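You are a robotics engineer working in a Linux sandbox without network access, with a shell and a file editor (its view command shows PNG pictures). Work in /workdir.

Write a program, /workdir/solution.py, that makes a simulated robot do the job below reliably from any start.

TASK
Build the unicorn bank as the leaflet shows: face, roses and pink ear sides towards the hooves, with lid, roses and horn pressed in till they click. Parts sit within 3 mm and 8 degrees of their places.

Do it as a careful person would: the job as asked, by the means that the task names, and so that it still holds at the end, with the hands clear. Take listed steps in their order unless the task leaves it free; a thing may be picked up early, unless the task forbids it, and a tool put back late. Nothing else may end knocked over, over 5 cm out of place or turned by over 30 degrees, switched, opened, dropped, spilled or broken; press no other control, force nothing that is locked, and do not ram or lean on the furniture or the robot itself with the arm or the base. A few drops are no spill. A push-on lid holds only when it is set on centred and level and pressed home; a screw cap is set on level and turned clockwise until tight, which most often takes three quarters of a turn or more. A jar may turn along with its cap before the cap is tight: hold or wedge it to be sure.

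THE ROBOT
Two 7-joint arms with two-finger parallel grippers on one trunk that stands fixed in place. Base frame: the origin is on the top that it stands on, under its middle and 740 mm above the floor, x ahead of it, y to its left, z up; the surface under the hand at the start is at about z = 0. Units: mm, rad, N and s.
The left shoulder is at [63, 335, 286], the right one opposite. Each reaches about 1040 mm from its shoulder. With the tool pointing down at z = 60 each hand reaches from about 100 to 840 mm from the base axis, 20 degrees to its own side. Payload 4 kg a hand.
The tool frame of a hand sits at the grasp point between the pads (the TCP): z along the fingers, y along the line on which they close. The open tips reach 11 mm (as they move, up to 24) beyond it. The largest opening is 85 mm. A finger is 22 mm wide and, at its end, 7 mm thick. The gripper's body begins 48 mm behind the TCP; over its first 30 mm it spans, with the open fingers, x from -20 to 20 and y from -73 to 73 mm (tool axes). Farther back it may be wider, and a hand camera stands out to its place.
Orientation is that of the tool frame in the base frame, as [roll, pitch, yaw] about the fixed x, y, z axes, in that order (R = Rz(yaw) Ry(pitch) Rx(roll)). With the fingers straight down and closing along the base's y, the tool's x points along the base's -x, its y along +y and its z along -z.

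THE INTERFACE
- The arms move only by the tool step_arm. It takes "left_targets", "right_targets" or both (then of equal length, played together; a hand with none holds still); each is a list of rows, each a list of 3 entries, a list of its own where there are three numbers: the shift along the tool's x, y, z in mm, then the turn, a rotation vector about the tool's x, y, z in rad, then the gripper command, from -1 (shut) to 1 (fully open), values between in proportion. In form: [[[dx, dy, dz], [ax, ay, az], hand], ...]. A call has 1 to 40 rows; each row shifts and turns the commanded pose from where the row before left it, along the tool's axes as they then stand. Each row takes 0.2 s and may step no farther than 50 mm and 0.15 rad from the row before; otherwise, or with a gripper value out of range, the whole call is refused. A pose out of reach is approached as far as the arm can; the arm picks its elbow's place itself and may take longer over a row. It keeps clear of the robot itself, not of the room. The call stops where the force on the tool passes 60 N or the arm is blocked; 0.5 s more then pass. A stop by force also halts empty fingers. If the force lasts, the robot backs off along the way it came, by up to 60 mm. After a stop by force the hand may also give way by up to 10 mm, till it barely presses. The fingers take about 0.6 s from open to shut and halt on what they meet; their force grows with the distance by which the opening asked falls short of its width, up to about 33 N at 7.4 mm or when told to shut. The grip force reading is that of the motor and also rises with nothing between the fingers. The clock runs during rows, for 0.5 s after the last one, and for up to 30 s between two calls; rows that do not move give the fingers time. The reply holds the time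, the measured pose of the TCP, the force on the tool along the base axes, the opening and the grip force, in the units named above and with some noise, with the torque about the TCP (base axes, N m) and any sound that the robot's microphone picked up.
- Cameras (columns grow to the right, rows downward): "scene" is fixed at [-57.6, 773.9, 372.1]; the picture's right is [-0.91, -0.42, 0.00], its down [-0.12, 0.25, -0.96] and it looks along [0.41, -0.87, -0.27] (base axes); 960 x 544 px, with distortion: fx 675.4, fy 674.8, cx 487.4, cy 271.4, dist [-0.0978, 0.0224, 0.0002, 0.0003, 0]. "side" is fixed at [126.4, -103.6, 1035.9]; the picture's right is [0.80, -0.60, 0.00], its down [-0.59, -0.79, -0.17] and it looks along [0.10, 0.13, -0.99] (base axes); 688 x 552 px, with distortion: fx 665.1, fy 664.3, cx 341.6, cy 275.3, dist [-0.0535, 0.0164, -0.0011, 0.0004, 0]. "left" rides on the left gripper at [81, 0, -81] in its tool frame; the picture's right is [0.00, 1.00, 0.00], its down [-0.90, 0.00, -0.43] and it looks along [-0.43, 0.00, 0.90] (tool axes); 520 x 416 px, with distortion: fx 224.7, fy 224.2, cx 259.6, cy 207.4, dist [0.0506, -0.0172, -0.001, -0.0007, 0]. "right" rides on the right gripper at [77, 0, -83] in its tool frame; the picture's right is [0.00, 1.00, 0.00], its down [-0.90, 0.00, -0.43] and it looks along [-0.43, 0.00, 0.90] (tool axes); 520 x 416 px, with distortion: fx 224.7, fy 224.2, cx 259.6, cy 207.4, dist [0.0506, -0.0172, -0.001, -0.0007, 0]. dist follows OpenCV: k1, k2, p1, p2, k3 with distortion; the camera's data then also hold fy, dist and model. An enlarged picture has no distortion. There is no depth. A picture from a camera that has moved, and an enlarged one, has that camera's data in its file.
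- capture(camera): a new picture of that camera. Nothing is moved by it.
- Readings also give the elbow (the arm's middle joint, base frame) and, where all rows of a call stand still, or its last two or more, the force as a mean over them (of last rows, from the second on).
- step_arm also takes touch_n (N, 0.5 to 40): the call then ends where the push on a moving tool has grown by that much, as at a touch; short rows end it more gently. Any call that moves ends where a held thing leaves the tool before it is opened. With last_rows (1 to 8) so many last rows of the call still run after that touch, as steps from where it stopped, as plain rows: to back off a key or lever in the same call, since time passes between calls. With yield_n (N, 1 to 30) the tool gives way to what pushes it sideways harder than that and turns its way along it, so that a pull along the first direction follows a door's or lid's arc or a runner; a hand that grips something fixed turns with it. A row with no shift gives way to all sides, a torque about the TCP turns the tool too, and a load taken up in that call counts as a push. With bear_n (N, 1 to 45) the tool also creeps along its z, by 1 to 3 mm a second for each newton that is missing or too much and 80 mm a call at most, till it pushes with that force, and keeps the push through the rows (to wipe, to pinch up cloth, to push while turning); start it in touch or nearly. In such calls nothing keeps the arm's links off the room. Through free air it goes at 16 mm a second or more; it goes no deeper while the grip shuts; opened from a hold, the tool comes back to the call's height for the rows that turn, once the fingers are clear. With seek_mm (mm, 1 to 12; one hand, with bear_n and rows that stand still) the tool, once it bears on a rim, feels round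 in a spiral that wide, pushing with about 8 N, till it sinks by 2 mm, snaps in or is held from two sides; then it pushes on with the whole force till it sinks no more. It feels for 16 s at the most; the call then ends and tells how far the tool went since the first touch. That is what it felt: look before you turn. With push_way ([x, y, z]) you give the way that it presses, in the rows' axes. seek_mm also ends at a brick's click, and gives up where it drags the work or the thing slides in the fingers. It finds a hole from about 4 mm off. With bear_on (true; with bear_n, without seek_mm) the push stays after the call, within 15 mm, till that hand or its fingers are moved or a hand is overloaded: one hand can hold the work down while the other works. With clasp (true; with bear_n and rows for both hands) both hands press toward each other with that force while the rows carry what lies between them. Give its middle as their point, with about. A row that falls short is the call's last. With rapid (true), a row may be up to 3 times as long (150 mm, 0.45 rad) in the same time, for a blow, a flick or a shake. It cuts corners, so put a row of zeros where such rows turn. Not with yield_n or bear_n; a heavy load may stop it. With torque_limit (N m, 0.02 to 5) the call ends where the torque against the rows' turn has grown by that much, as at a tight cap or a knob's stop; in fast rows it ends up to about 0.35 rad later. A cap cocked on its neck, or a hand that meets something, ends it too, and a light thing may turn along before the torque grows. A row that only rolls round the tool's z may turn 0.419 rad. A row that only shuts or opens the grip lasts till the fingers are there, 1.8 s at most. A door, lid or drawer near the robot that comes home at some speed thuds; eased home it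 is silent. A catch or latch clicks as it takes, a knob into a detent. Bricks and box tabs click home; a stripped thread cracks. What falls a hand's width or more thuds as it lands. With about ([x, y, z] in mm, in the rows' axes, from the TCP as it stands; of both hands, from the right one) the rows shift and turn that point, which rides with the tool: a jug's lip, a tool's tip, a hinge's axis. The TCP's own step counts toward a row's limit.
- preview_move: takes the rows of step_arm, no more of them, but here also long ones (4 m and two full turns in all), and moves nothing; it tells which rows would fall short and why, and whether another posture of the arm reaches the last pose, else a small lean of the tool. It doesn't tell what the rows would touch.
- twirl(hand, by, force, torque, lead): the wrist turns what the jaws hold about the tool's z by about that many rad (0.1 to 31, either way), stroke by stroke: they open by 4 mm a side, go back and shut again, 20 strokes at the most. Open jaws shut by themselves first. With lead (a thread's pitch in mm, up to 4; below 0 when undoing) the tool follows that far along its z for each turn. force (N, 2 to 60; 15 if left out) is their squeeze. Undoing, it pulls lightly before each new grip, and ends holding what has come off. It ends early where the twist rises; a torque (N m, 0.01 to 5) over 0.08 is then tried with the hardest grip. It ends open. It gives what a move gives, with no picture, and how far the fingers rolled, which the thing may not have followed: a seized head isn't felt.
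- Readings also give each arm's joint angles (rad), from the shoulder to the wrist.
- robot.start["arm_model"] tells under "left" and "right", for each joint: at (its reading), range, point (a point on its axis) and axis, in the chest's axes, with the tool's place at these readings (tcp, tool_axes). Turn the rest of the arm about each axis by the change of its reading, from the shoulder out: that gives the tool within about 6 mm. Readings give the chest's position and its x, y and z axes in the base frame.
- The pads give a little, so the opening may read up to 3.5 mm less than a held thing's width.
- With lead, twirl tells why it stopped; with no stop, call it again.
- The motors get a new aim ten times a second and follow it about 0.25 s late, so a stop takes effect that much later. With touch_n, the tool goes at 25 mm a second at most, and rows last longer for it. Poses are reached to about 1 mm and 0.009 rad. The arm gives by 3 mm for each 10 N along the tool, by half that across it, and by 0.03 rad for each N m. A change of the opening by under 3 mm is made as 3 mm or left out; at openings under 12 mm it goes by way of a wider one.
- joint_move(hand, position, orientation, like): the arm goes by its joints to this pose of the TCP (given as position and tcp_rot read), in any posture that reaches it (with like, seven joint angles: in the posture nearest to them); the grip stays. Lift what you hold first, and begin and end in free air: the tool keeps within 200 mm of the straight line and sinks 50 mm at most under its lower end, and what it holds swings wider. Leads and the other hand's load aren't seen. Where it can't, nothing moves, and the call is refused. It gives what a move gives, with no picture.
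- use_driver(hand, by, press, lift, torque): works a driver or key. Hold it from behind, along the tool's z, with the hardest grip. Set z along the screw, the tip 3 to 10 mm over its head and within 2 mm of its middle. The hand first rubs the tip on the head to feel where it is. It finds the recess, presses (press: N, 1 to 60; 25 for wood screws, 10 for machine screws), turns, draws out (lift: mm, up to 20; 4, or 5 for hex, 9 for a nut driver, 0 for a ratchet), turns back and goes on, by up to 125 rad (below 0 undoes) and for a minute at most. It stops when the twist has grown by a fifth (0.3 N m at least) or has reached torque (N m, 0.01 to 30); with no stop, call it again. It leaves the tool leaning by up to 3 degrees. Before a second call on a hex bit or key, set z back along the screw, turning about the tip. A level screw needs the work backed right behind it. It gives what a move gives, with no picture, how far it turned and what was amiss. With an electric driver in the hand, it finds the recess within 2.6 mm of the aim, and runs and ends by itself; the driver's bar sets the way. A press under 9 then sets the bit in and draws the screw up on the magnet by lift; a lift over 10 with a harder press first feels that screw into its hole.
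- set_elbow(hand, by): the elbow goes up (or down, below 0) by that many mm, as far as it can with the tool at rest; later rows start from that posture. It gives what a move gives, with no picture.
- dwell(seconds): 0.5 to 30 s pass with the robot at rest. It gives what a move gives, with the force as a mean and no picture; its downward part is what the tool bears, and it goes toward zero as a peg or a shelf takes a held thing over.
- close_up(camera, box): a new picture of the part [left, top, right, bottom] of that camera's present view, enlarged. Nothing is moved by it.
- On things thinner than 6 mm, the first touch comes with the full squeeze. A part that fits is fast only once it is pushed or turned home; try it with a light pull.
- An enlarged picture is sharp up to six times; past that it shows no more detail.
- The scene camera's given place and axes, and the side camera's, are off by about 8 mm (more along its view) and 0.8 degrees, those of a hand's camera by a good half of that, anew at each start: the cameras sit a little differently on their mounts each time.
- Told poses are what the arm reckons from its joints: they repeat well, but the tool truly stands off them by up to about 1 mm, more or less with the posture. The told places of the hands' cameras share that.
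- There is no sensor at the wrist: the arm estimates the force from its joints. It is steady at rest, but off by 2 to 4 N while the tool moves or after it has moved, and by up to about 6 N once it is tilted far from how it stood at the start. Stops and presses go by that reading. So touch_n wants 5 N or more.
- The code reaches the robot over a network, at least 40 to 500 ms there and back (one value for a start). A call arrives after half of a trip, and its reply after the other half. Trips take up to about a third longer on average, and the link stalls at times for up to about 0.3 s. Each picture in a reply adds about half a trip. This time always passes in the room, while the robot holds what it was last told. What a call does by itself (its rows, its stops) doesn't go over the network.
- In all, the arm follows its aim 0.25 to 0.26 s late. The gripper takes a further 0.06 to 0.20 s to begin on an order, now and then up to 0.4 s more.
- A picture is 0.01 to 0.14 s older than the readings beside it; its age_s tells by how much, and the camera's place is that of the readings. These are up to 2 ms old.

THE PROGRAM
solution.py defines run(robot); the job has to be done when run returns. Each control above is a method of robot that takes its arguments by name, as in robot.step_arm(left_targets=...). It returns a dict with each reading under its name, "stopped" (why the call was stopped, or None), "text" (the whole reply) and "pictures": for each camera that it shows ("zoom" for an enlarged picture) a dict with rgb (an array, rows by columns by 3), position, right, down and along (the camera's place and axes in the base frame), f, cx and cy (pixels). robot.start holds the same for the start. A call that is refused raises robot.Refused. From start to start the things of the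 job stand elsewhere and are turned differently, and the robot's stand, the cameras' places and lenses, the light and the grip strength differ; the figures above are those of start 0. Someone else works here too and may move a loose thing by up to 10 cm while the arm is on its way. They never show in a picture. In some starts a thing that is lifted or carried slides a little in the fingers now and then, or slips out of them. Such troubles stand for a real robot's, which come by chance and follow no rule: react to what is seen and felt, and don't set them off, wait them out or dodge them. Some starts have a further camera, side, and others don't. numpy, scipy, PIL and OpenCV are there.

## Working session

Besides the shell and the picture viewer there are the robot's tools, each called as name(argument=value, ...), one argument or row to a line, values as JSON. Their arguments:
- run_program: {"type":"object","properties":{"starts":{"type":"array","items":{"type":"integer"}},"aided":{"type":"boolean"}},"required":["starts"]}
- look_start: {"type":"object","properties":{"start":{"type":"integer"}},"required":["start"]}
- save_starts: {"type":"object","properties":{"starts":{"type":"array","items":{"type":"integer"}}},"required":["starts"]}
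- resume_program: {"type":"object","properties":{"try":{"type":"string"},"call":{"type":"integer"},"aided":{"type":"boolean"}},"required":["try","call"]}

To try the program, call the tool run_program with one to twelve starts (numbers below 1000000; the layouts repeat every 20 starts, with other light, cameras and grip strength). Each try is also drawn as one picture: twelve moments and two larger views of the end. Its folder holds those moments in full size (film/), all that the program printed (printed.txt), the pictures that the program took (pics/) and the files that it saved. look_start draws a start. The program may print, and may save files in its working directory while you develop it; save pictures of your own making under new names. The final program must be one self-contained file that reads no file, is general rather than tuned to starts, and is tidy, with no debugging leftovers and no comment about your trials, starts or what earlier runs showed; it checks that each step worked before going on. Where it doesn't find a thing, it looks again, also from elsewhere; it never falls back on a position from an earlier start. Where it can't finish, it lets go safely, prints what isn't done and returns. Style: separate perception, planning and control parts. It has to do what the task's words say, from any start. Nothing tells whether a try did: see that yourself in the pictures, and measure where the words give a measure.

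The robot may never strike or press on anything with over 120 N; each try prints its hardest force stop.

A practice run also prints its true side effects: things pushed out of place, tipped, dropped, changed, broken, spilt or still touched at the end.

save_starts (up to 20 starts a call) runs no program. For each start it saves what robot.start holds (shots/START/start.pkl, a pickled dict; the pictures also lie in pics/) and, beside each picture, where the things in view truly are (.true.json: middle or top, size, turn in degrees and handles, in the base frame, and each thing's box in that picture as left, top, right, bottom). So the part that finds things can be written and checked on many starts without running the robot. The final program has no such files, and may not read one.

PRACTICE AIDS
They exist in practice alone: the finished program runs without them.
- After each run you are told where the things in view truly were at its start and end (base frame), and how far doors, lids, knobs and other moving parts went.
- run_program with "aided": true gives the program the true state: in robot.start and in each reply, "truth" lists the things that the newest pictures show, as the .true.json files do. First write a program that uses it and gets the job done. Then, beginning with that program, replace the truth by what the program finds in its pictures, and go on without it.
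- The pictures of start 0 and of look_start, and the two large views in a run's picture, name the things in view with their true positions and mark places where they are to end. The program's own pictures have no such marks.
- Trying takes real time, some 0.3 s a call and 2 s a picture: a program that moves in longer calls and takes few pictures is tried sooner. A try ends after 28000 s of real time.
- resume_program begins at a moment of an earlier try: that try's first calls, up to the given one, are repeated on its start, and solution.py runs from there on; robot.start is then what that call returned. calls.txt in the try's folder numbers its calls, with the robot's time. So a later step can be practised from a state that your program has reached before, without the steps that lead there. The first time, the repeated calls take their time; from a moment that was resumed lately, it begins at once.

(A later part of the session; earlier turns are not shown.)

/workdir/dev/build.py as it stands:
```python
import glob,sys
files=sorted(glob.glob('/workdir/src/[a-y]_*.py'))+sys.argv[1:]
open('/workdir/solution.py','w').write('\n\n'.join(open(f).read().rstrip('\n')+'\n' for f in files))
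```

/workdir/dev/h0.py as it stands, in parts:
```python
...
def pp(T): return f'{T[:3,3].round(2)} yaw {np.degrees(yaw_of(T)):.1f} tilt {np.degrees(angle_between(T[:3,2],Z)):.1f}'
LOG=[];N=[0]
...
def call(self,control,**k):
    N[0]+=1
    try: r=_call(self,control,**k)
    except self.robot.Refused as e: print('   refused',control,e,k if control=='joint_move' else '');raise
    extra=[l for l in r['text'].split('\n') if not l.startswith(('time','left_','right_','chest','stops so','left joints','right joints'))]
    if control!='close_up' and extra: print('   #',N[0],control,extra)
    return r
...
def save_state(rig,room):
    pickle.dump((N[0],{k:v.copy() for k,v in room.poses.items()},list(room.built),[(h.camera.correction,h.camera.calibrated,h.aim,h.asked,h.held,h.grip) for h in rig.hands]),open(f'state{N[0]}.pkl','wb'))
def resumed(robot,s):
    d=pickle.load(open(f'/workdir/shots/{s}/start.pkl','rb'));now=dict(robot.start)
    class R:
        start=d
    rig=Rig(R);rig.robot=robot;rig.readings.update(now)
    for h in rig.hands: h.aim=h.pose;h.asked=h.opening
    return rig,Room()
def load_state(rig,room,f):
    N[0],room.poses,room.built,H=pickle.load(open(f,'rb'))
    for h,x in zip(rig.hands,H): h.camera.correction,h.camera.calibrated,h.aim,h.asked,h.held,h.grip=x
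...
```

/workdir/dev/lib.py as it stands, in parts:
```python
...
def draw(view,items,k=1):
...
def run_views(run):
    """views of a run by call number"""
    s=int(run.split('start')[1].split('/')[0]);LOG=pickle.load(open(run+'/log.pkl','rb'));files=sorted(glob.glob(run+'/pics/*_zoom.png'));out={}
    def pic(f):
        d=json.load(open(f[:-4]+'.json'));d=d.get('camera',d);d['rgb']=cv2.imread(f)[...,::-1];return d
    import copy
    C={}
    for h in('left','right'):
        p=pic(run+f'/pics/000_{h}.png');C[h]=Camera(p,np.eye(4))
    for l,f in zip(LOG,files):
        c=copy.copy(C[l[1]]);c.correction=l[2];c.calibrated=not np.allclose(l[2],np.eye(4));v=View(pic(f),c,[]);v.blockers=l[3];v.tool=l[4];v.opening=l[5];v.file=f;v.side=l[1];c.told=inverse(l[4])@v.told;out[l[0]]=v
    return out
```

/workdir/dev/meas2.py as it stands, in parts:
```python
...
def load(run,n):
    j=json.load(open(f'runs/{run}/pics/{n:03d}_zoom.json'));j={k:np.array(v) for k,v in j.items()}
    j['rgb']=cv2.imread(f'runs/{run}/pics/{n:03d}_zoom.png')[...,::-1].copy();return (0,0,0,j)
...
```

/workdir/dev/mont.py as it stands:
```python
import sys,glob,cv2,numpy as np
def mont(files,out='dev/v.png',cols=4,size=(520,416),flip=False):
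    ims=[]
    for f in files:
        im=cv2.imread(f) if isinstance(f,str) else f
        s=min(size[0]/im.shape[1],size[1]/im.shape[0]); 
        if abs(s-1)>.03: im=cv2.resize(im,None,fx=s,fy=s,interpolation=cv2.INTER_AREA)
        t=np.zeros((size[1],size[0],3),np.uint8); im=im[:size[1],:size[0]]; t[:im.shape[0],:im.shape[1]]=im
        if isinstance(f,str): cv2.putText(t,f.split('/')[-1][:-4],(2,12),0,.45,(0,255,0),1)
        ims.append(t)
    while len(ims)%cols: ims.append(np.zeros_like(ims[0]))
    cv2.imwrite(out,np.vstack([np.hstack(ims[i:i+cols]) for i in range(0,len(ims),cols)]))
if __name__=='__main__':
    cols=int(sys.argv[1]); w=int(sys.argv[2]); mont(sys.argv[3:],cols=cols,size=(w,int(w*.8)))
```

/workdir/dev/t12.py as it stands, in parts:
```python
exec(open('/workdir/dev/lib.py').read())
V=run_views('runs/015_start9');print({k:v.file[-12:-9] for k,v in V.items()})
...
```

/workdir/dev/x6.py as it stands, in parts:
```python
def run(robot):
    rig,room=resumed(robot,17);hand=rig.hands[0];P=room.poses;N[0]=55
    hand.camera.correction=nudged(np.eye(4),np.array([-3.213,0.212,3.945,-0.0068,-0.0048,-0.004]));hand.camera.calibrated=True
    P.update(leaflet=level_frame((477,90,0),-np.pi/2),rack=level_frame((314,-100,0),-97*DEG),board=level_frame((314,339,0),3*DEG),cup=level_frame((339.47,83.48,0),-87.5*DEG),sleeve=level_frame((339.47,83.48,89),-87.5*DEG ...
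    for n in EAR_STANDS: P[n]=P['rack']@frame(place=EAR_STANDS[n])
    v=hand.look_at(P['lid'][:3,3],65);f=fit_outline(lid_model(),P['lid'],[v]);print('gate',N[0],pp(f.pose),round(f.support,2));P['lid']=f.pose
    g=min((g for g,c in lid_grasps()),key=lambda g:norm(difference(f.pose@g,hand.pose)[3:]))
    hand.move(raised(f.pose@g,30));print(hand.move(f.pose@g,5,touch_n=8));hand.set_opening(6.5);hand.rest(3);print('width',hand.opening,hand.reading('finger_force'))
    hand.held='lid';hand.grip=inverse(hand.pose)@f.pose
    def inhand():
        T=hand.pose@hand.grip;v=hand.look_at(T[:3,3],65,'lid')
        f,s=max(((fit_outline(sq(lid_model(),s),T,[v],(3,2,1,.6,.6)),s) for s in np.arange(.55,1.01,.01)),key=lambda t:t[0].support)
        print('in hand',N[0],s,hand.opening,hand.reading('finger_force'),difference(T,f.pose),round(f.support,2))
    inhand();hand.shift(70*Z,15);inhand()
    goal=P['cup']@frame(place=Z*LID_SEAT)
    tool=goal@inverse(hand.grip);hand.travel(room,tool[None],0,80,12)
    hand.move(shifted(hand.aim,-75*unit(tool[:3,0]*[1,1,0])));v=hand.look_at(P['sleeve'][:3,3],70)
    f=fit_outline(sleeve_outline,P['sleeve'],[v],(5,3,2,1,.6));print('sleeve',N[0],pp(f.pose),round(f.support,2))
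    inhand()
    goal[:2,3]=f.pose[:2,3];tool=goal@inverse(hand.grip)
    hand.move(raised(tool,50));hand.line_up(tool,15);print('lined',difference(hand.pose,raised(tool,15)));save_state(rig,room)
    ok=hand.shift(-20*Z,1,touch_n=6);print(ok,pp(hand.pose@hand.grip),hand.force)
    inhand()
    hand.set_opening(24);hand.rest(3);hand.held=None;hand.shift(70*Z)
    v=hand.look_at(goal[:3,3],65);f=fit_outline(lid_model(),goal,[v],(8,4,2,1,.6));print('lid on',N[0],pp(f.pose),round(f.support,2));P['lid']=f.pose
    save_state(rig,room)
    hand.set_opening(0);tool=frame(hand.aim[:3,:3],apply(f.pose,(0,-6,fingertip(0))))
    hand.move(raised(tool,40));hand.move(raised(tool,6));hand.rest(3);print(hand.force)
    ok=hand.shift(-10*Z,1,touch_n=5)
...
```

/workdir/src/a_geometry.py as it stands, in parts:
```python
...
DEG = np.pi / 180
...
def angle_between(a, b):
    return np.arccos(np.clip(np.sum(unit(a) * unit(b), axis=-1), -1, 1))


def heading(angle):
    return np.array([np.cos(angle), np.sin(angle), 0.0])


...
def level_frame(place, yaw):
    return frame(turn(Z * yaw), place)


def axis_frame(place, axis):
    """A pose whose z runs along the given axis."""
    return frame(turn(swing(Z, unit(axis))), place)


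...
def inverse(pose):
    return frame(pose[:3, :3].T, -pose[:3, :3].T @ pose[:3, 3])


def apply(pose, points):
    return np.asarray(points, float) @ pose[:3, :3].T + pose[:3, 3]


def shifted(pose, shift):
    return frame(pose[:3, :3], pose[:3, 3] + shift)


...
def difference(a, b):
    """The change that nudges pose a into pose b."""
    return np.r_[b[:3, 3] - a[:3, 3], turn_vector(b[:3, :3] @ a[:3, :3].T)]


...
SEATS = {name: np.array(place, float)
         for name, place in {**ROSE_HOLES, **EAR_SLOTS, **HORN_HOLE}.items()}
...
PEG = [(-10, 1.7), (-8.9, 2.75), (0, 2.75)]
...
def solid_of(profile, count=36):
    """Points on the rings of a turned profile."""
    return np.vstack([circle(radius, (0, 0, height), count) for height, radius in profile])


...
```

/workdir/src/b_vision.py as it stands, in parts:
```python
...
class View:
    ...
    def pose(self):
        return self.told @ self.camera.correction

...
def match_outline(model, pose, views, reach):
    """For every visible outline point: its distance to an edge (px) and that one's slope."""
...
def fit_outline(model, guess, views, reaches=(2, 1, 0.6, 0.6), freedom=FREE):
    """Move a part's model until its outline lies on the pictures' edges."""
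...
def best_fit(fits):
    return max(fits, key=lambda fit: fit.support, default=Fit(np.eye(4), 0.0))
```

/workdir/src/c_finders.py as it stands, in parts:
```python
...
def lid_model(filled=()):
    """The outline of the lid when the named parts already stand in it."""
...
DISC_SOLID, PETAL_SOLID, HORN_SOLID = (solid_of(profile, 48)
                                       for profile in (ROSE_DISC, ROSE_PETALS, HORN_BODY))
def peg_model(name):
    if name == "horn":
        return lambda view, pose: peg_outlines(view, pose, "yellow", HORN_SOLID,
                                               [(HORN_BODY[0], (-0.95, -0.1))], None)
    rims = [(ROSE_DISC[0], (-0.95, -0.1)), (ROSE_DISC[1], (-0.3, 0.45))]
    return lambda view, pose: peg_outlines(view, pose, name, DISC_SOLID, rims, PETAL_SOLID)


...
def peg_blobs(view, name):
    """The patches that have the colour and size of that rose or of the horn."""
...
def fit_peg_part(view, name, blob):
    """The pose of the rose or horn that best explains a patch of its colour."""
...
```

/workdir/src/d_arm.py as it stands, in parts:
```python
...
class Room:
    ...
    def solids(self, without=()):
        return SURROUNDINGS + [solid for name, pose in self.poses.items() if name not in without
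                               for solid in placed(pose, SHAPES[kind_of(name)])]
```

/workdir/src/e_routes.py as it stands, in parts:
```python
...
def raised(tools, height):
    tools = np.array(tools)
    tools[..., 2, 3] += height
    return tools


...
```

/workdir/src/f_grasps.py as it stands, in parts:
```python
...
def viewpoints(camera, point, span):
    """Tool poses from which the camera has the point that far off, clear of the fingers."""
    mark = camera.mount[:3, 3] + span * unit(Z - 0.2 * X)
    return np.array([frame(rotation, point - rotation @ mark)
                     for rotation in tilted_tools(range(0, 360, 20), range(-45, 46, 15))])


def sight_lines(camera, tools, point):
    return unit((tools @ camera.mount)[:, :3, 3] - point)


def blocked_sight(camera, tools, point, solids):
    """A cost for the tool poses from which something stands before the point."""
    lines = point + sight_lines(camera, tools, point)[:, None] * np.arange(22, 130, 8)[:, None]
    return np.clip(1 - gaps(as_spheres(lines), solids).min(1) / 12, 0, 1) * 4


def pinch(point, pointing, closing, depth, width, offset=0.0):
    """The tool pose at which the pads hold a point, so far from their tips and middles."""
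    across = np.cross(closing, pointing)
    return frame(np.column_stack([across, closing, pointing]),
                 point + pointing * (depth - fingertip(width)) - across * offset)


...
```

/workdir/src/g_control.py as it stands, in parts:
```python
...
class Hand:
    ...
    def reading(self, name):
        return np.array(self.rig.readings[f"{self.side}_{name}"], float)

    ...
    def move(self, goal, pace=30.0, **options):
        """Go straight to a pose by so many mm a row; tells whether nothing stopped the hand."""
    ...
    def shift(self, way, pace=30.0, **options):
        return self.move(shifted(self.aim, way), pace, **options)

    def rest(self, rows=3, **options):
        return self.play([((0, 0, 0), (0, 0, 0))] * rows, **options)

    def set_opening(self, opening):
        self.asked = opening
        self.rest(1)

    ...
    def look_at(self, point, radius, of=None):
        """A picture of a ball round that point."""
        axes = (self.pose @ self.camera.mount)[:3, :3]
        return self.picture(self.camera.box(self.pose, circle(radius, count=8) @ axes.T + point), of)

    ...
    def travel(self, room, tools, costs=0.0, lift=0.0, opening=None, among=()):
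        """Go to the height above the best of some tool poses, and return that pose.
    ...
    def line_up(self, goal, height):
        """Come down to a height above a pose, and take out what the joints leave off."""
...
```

View /workdir/dev/v.png

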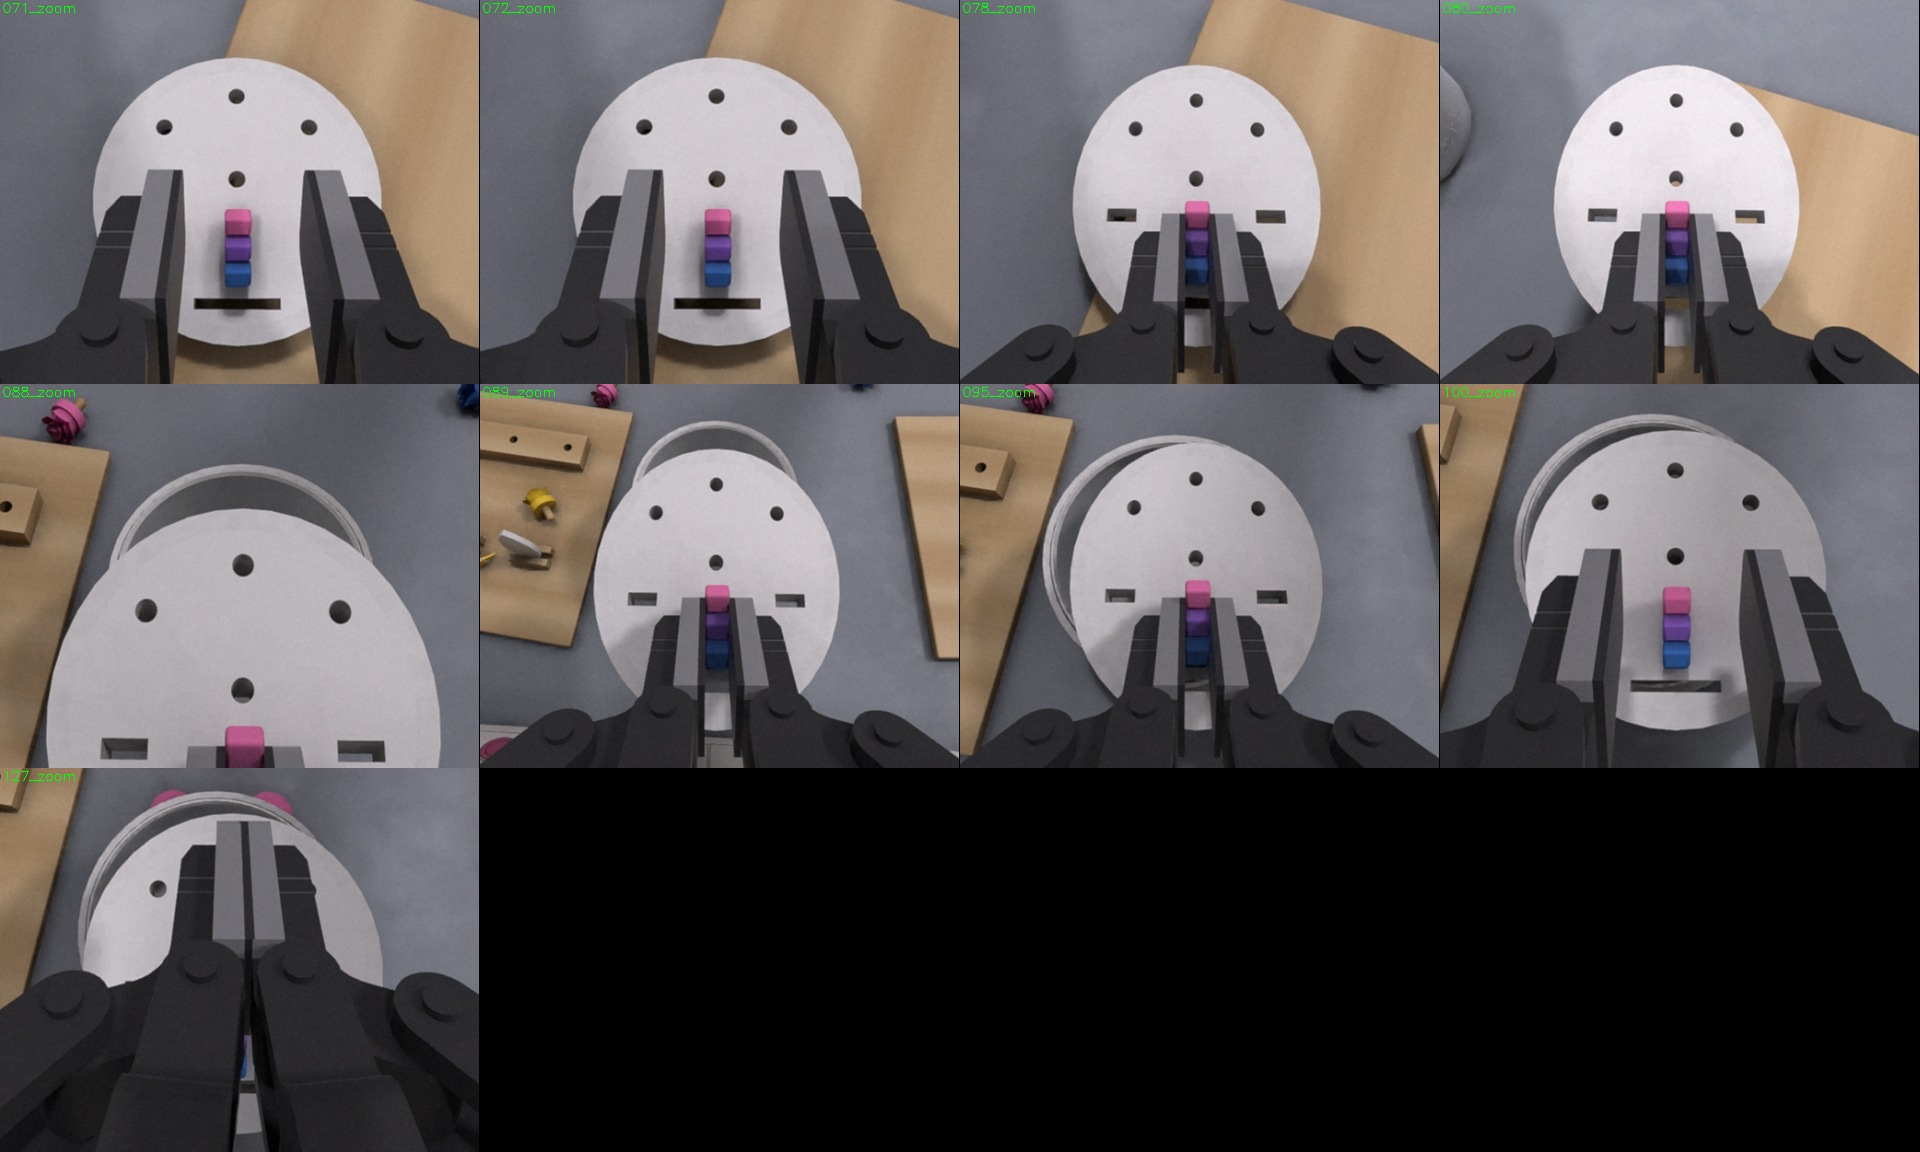

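```bash
cd /workdir; python3 - <<'EOF'
p='dev/x6.py';s=open(p).read()
a=s.index("    hand.move(shifted(hand.aim,-75");b=s.index("    hand.move(raised(tool,50))")
s=s[:a]+"    inhand()\n"+s[b:]
s=s.replace("set_opening(6.5)","set_opening(4)").replace("for s in np.arange(.55,1.01,.01))","for s in hand.opening/8+np.arange(-.03,.031,.01))")
open(p,'w').write(s)
EOF
python3 dev/build.py dev/h0.py dev/x6.py
```

```text
(no output)
```

resume_program(
  try="015_start17",
  call=55,
)

```text
start 17: the program ran to its end; ended at 177 s after 52 calls; force stops 0; side effects: none; picture: runs/019_start17/film.png
truly, at the start (base frame, mm): bank cup middle [331.0, 85.0, 45.0], turned -88.0 degrees; face sleeve middle [373.0, 451.0, 49.0], turned -26.0 degrees; foam ear middle [361.0, -50.0, 35.0], turned -97.0 degrees; foam ear middle [354.0, -105.0, 35.0], turned -97.0 degrees; maned bank lid middle [236.0, 336.0, 28.0], turned -158.0 degrees; peg rose middle [179.0, 213.0, 10.0], turned -10.0 degrees; peg rose middle [206.0, -14.0, 10.0], turned 62.0 degrees; peg rose middle [323.0, -46.0, 19.0], turned -52.0 degrees; peg horn middle [382.0, -105.0, 17.0], turned 130.0 degrees; bank first parts board middle [314.0, 339.0, 5.0], turned -87.0 degrees; bank second parts board middle [314.0, -100.0, 11.0], turned -97.0 degrees; leaflet middle [575.0, 89.0, 133.0], turned -90.0 degrees
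truly, at the end (base frame, mm): bank cup middle [331.0, 82.0, 45.0], turned -88.0 degrees; face sleeve middle [339.0, 83.0, 47.0], turned -88.0 degrees; foam ear middle [361.0, -50.0, 35.0], turned -97.0 degrees; foam ear middle [354.0, -105.0, 35.0], turned -97.0 degrees; maned bank lid middle [339.0, 83.0, 99.0], turned -88.0 degrees; peg rose middle [179.0, 213.0, 10.0], turned -10.0 degrees; peg rose middle [206.0, -14.0, 10.0], turned 62.0 degrees; peg rose middle [323.0, -46.0, 19.0], turned -52.0 degrees; peg horn middle [382.0, -105.0, 17.0], turned 130.0 degrees; bank second parts board middle [314.0, -100.0, 11.0], turned -97.0 degrees; leaflet middle [575.0, 89.0, 133.0], turned -90.0 degrees; bank first parts board middle [313.0, 339.0, 5.0], turned -87.0 degrees
gate 56 [236.12 334.94  22.36] yaw -158.0 tilt 0.2 1.0
True
width 4.8 28.3
in hand 61 0.59 4.8 28.3 [ 0.116  0.304 -0.454  0.003  0.002 -0.002] 0.98
in hand 63 0.59 4.8 28.3 [-0.458  0.35  -0.427  0.007  0.004 -0.002] 0.99
   refused joint_move it found no way there; nothing moved {'hand': 'left', 'position': [373.5526273168882, 84.67307463593801, 201.87200827831782], 'like': [-0.0632251875767065, 1.1411435003442616, -1.2040474238568155, 1.2287439757437613, 0.34010817993091313, 1.7850541212647435, 2.04418340076863], 'orientation': [3.1412711378103317, -0.7908861515827452, -3.0996716038319025]}
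   refused joint_move it found no way there; nothing moved {'hand': 'left', 'position': [373.5526273168882, 84.67307463593801, 201.87200827831782], 'like': [-0.0632251875767065, 1.1411435003442616, -1.2040474238568155, 1.2287439757437613, 0.34010817993091313, 1.7850541212647435, 2.04418340076863], 'orientation': [3.1412711378103317, -0.7908861515827452, -3.0996716038319025]}
in hand 69 0.59 4.8 28.6 [-0.906 -0.844 -0.055 -0.002  0.009 -0.001] 1.0
lined [ 0.053 -0.027 -0.228  0.003  0.002 -0.004]
   # 77 step_arm ["stopped in row 10 (left hand): the force on the tool changed by as much as was asked; the commanded pose now lies on the row's line, as far along as the tool got"]
False [339.38  82.94 102.3 ] yaw -87.4 tilt 0.5 [ 2.2 -0.2  2.7]
in hand 78 1.0025 8.1 36.8 [-0.88  -1.163  0.085 -0.011  0.008  0.002] 0.97
lid on 82 [339.42  83.68  94.72] yaw -87.6 tilt 0.1 1.0
[ 3.3 -0.6  2. ]
   # 87 step_arm ["stopped in row 11 (left hand): the force on the tool changed by as much as was asked; the commanded pose now lies on the row's line, as far along as the tool got"]
88 95.0 [ 2.4 -1.4  4.4]
90 94.8 [ 2.4 -1.   8.4]
92 93.9 [ 2.2 -0.9 12.1]
   # 93 step_arm ['heard: snap']
94 93.4 [ 2.2  0.  15.7]
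96 93.4 [ 2.2  0.4 20. ]
98 93.3 [ 2.7 -0.6 24.4]
100 93.2 [ 2.5 -0.1 28.8]
102 93.1 [ 2.3  0.5 33.3]
104 93.1 [ 3.5  1.7 37.7]
lid on 107 [339.5   82.25  93.77] yaw -87.1 tilt 2.4 0.37
```

```bash
cd /workdir; cat >> src/f_grasps.py <<'EOF'


def peg_pinch(roll, slant, height, reach):
    """A pinch across a turned body that slants in from its top, with the camera facing the peg.

    The middle of the fingertips lies at that height and that far past the body's axis.
    """
    pointing = np.sin(slant) * heading(roll) - np.cos(slant) * Z
    return pinch(reach * heading(roll) + height * Z, pointing, heading(roll + np.pi / 2), 0.0, 19.0)
EOF
cat >> dev/h0.py <<'EOF'
def inspect(hand,room,name,model,radius,mid,span=130,n=2):
    P=room.poses;vs=[]
    for i in range(n):
        p=apply(P[name],mid*Z);T=viewpoints(hand.camera,p,span);sl=sight_lines(hand.camera,T,p)
        c=blocked_sight(hand.camera,T,p,room.solids([name]))+2*np.abs(sl@P[name][:3,2])
        for v in vs: c=c+5*np.maximum(0,60*DEG-angle_between(sl,v.eye-p))
        hand.travel(room,T,c);vs.append(hand.look_at(p,radius));f=fit_outline(model,P[name],vs,(3,2,1,.6,.6))
        P[name]=f.pose;print(name,N[0],f.pose[:3,3],f.pose[:3,2],round(f.support,2))
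    return vs
def find_peg(hand,room,name,near):
    p=np.array(near,float);T=viewpoints(hand.camera,p,170);sl=sight_lines(hand.camera,T,p)
    hand.travel(room,T,blocked_sight(hand.camera,T,p,room.solids())+3*angle_between(sl,Z));v=hand.look_at(p,45)
    f=best_fit(fit_peg_part(v,name,b) for b in peg_blobs(v,name));print(name,N[0],f.pose[:3,3],f.pose[:3,2],round(f.support,2));room.poses[name]=f.pose
def see_lid(hand,room,filled=()):
    P=room.poses;p=P['lid'][:3,3];T=viewpoints(hand.camera,p,170);sl=sight_lines(hand.camera,T,p)
    hand.travel(room,T,3*angle_between(sl,Z));v=hand.look_at(p,62);f=fit_outline(lid_model(filled),P['lid'],[v],(4,2,1,.6,.6));print('lid',N[0],pp(f.pose),round(f.support,2));P['lid']=f.pose
    P['sleeve']=raised(f.pose,-4);P['cup']=raised(f.pose,-93)
    return v
EOF
cat > dev/x7.py <<'EOF'
def run(robot):
    rig,room=resumed(robot,17);load_state(rig,room,'/workdir/runs/019_start17/state107.pkl');hand=rig.hands[0];P=room.poses
    P['lid']=level_frame((339.5,82.5,93),-87.6*DEG)
    hand.set_opening(85);see_lid(hand,room)
    name='pink';model=peg_model(name)
    find_peg(hand,room,name,(206,-14,10));vs=inspect(hand,room,name,model,24,3)
    down=apply(inverse(P[name]),P[name][:3,3]-Z);roll=np.arctan2(down[1],down[0])
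    G=np.array([peg_pinch(roll,s*DEG,3.8,0.5) for s in(45,)]);print(G[0],(P[name]@G[0]))
    hand.set_opening(34)
    tool=hand.travel(room,P[name]@G,0,60,34,[name]);g=inverse(P[name])@tool
    v=hand.look_at(apply(P[name],3*Z),24);f=fit_outline(model,P[name],vs+[v]);print('gate',N[0],difference(P[name],f.pose),round(f.support,2))
    hand.line_up(tool,18);print(hand.move(tool,3,touch_n=8),difference(tool,hand.pose));save_state(rig,room)
    hand.set_opening(14);hand.rest(3);print('width',hand.opening,hand.reading('finger_force'),hand.force)
    hand.held=name;hand.grip=inverse(hand.pose)@P[name]
    def inhand():
        T=hand.pose@hand.grip;v=hand.look_at(apply(T,3*Z),24,name);f=fit_outline(model,T,[v],(3,2,1,.6,.6))
        print('in hand',N[0],hand.opening,hand.reading('finger_force'),(inverse(hand.pose)@f.pose-hand.grip)[:3,2:].T,round(f.support,2))
    inhand();hand.shift(60*Z,15);inhand()
    goals=np.array([P['lid']@level_frame(SEATS[name]+Z*10,a*DEG)@inverse(hand.grip) for a in range(0,360,15)])
    tool=hand.travel(room,goals,0,60,19);inhand()
    v=hand.look_at(P['lid'][:3,3],62);f=fit_outline(lid_model(),P['lid'],[v]);print('lid',N[0],pp(f.pose),round(f.support,2))
    hand.line_up(tool,3);print('lined',difference(hand.pose,raised(tool,3)));inhand();save_state(rig,room)
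    ok=hand.shift(-8.5*Z,.7,touch_n=5);hand.rest(3);print(ok,apply(inverse(P['lid']),(hand.pose@hand.grip)[:3,3])-SEATS[name],hand.force);inhand()
    save_state(rig,room)
EOF
python3 dev/build.py dev/h0.py dev/x7.py; tail -2 runs/019_start17/calls.txt
```

```text
104 176.7 s step_arm
105 176.8 s close_up
```

resume_program(
  try="019_start17",
  call=107,
)

```text
refused: call: 1 to 105 in that try
```

```bash
cd /workdir; python3 - <<'EOF'
p='dev/h0.py';s=open(p).read()
s=s.replace("    N[0]+=1\n    try: r=_call","    try: r=_call").replace("    extra=[l for","    N[0]+=1\n    extra=[l for")
open(p,'w').write(s)
p='dev/x7.py';s=open(p).read()
s=s.replace("hand=rig.hands[0];P=room.poses\n","hand=rig.hands[0];P=room.poses;N[0]=105\n",1)
open(p,'w').write(s)
EOF
python3 dev/build.py dev/h0.py dev/x7.py
```

```text
(no output)
```

resume_program(
  try="019_start17",
  call=105,
)

```text
start 17: the program crashed; ended at 202 s after 13 calls; force stops 0; side effects: none; picture: runs/020_start17/film.png
truly, at the start (base frame, mm): bank cup middle [331.0, 85.0, 45.0], turned -88.0 degrees; face sleeve middle [373.0, 451.0, 49.0], turned -26.0 degrees; foam ear middle [361.0, -50.0, 35.0], turned -97.0 degrees; foam ear middle [354.0, -105.0, 35.0], turned -97.0 degrees; maned bank lid middle [236.0, 336.0, 28.0], turned -158.0 degrees; peg rose middle [179.0, 213.0, 10.0], turned -10.0 degrees; peg rose middle [206.0, -14.0, 10.0], turned 62.0 degrees; peg rose middle [323.0, -46.0, 19.0], turned -52.0 degrees; peg horn middle [382.0, -105.0, 17.0], turned 130.0 degrees; bank first parts board middle [314.0, 339.0, 5.0], turned -87.0 degrees; bank second parts board middle [314.0, -100.0, 11.0], turned -97.0 degrees; leaflet middle [575.0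, 89.0, 133.0], turned -90.0 degrees
truly, at the end (base frame, mm): bank cup middle [330.0, 81.0, 45.0], turned -88.0 degrees; face sleeve middle [339.0, 82.0, 47.0], turned -88.0 degrees; foam ear middle [361.0, -50.0, 35.0], turned -97.0 degrees; foam ear middle [354.0, -105.0, 35.0], turned -97.0 degrees; maned bank lid middle [339.0, 81.0, 100.0], turned -88.0 degrees; peg rose middle [179.0, 213.0, 10.0], turned -10.0 degrees; peg rose middle [206.0, -14.0, 10.0], turned 62.0 degrees; peg rose middle [323.0, -46.0, 19.0], turned -52.0 degrees; peg horn middle [382.0, -105.0, 17.0], turned 130.0 degrees; bank second parts board middle [314.0, -100.0, 11.0], turned -97.0 degrees; bank first parts board middle [313.0, 339.0, 5.0], turned -87.0 degrees; leaflet middle [575.0, 89.0, 133.0], turned -90.0 degrees
lid 109 [338.84  80.41  94.67] yaw -87.9 tilt 0.1 0.98
pink 112 [203.785 -13.201   9.733] [ 0.879 -0.476 -0.028] 0.66
pink 114 [204.152 -13.16   10.374] [ 0.884 -0.466 -0.017] 0.66
pink 117 [204.187 -13.19    9.43 ] [ 0.886 -0.463  0.039] 0.56
[[ -0.686  -0.242   0.686 -15.536]
 [ -0.171   0.97    0.171  -3.872]
 [ -0.707   0.     -0.707  20.311]
 [  0.      0.      0.      1.   ]] [[ -0.65    0.463  -0.602 221.626]
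 [  0.34    0.886   0.315 -22.305]
 [  0.679  -0.     -0.734  26.214]
 [  0.      0.      0.      1.   ]]
Traceback (most recent call last):
  File "solution.py", line 1531, in run
    tool=hand.travel(room,P[name]@G,0,60,34,[name]);g=inverse(P[name])@tool
  File "solution.py", line 1428, in travel
    raise Trouble(f"no clear way for the {self.side} hand")
<run_path>.Trouble: no clear way for the left hand
```

```bash
cd /workdir; ls runs/020_start17 runs/020_start17/pics; tail -32 runs/020_start17/calls.txt | tr '\n' ';'; cat > dev/t13.py <<'EOF'
exec(open('/workdir/dev/lib.py').read())
EOF
python3 - <<'EOF'
p='/workdir/dev/lib.py';s=open(p).read()
s=s.replace("files=sorted(glob.glob(run+'/pics/*_zoom.png'));out={}","files=sorted(glob.glob(run+'/pics/*_zoom.png'))[-len(LOG):];out={}")
s=s.replace("p=pic(run+f'/pics/000_{h}.png');","p=pic(run+f'/pics/000_{h}.png') if os.path.exists(run+f'/pics/000_{h}.png') else pickle.load(open(f'/workdir/shots/{s}/start.pkl','rb'))['pictures'][h];")
open(p,'w').write(s)
EOF
cat >> dev/t13.py <<'EOF'
V=run_views('runs/020_start17');m=peg_model('pink');T=axis_frame((204.187,-13.19,9.43),(0.886,-0.463,0.039))
ims=[draw(V[109],[],1.5)]
for k in(112,114,117):
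    f=fit_outline(m,T,[V[k]],(2,1,.6,.6));print(f.pose[:3,3],f.pose[:3,2],f.support);ims.append(draw(V[k],[(m,f.pose)],1.5))
mont(ims,cols=2,size=(780,624))
EOF
python3 dev/t13.py
```

```text
runs/020_start17:
calls.txt
film
film.png
log.pkl
pics
printed.txt
route.pkl
solution.py

runs/020_start17/pics:
130_zoom.json
130_zoom.png
135_zoom.json
135_zoom.png
138_zoom.json
138_zoom.png
140_zoom.json
140_zoom.png
144_zoom.json
144_zoom.png
87 156.8 s step_arm;88 157.9 s step_arm;89 159.1 s step_arm;90 160.3 s step_arm;91 161.6 s step_arm;92 162.8 s step_arm;93 164.0 s step_arm;94 165.2 s step_arm;95 166.4 s step_arm;96 167.6 s step_arm;97 168.8 s step_arm;98 170.0 s step_arm;99 171.2 s step_arm;100 172.4 s step_arm;101 173.6 s step_arm;102 174.8 s step_arm;103 176.0 s step_arm;104 177.2 s step_arm;105 177.3 s close_up;106 178.9 s step_arm;107 181.2 s joint_move;108 184.5 s joint_move;109 184.6 s close_up;110 187.2 s joint_move;111 188.6 s joint_move;112 188.7 s close_up;113 191.5 s joint_move;114 191.5 s close_up;115 196.8 s joint_move;116 199.8 s joint_move;117 199.9 s close_up;118 201.5 s step_arm;[203.838 -13.203  10.168] [ 0.88  -0.474 -0.027] 0.6346153846153846
[204.315 -13.232  11.474] [ 0.881 -0.474 -0.009] 0.6534653465346535
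[203.21  -14.038  10.367] [ 0.897 -0.438  0.057] 0.77
```

View /workdir/dev/v.png

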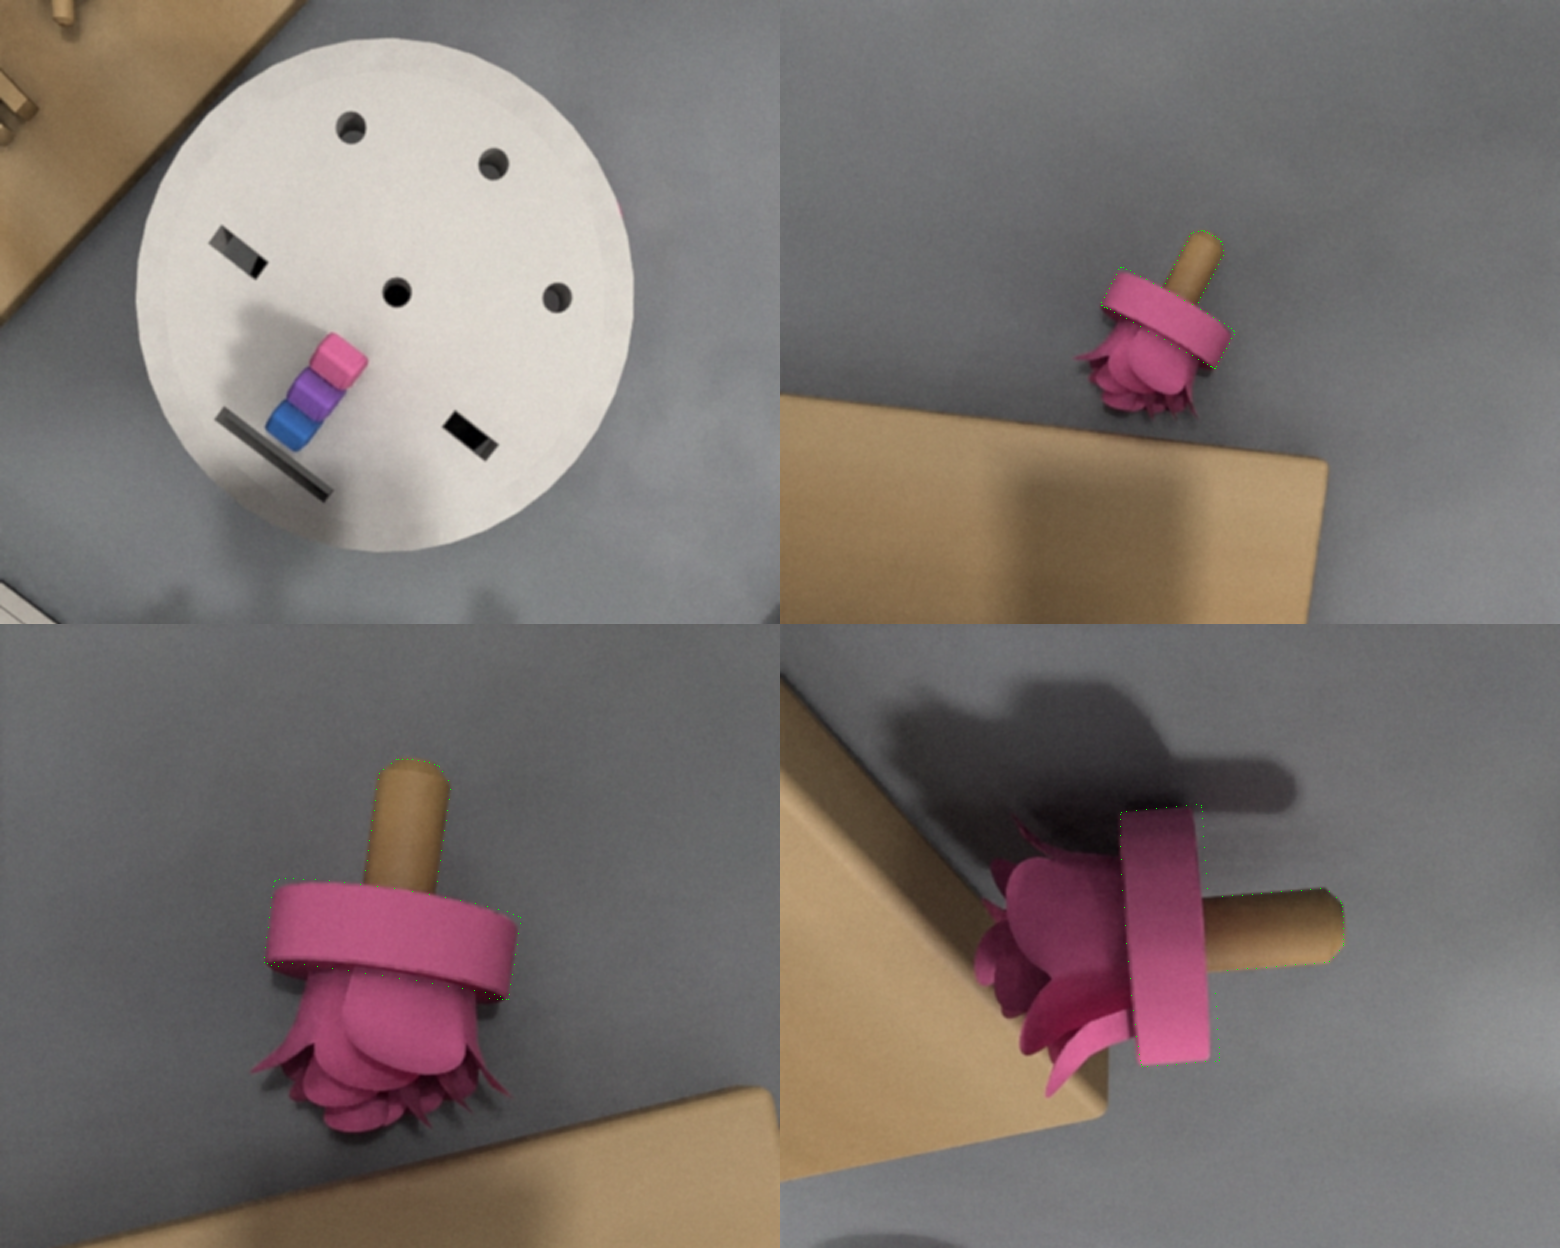

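```bash
cd /workdir; cat > dev/t13.py <<'EOF'
exec(open('/workdir/dev/lib.py').read())
V=run_views('runs/020_start17');T=axis_frame((204.187,-13.19,9.43),(0.886,-0.463,0.039));vs=[V[k] for k in(112,114,117)]
def setd(x):
    global DISC_SOLID,PEG,ROSE_DISC
    ROSE_DISC=[(0,x[0]),(x[1],x[0])];DISC_SOLID=solid_of(ROSE_DISC,48);PEG=[(-x[2],x[3]-x[4]),(-x[2]+x[4],x[3]),(0,x[3])]
def cost(x):
    global T
    setd(x);m=peg_model('pink');f=fit_outline(m,T,vs,(1,.8,.6,.6,.6))
    mi,sl,sc,c=match_outline(m,f.pose,vs,.8);return np.mean(np.minimum((mi/sc)**2,.3**2))**.5,f
from scipy.optimize import minimize
x0=np.array([9.4,5.6,10.3,2.7,1.0])
r=minimize(lambda x:cost(x)[0],x0,method='Nelder-Mead',options=dict(initial_simplex=np.vstack([x0,x0+np.diag([.2,.3,.3,.1,.2])]),maxfev=250))
c,f=cost(r.x);print(r.x,c,f.support,f.pose[:3,3],f.pose[:3,2]);m=peg_model('pink')
for v in vs:
    g=fit_outline(m,f.pose,[v],(1,.6,.6,.6));print(difference(f.pose,g.pose),g.support)
mont([draw(v,[(m,f.pose)],1.5) for v in vs[1:]],cols=2,size=(780,624))
EOF
python3 dev/t13.py; diff <(cut -d' ' -f1,2,4 runs/019_start17/calls.txt) <(head -105 runs/020_start17/calls.txt|cut -d' ' -f1,2,4) | tail -5; sed -n '74,88p' runs/019_start17/calls.txt | tr '\n' ';'; echo;  sed -n '74,88p' runs/020_start17/calls.txt | tr '\n' ';'
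```

```text
[ 9.482  5.481 10.873  2.8    0.828] 0.14256664348123163 0.8104575163398693 [204.636 -13.55    9.635] [ 0.876 -0.476  0.072]
[-0.124 -0.086 -1.068  0.053 -0.028  0.015] 0.9207920792079208
[ 0.16   0.024 -0.137 -0.027  0.02   0.009] 0.99
[-0.378 -0.316  0.336 -0.055  0.026  0.005] 0.9711538461538461
> 101 173.6 step_arm
> 102 174.8 step_arm
> 103 176.0 step_arm
> 104 177.2 step_arm
> 105 177.3 close_up
74 139.9 s step_arm;75 142.4 s step_arm;76 142.5 s close_up;77 144.1 s step_arm;78 145.3 s step_arm;79 146.5 s step_arm;80 146.6 s close_up;81 147.9 s step_arm;82 148.9 s step_arm;83 149.9 s step_arm;84 151.1 s step_arm;85 153.9 s step_arm;86 155.1 s step_arm;87 156.2 s step_arm;88 157.4 s step_arm;
74 139.6 s step_arm;75 144.0 s step_arm;76 144.1 s close_up;77 145.7 s step_arm;78 146.9 s step_arm;79 148.1 s step_arm;80 148.2 s close_up;81 149.5 s step_arm;82 150.5 s step_arm;83 151.5 s step_arm;84 152.7 s step_arm;85 154.4 s step_arm;86 155.6 s step_arm;87 156.8 s step_arm;88 157.9 s step_arm;
```

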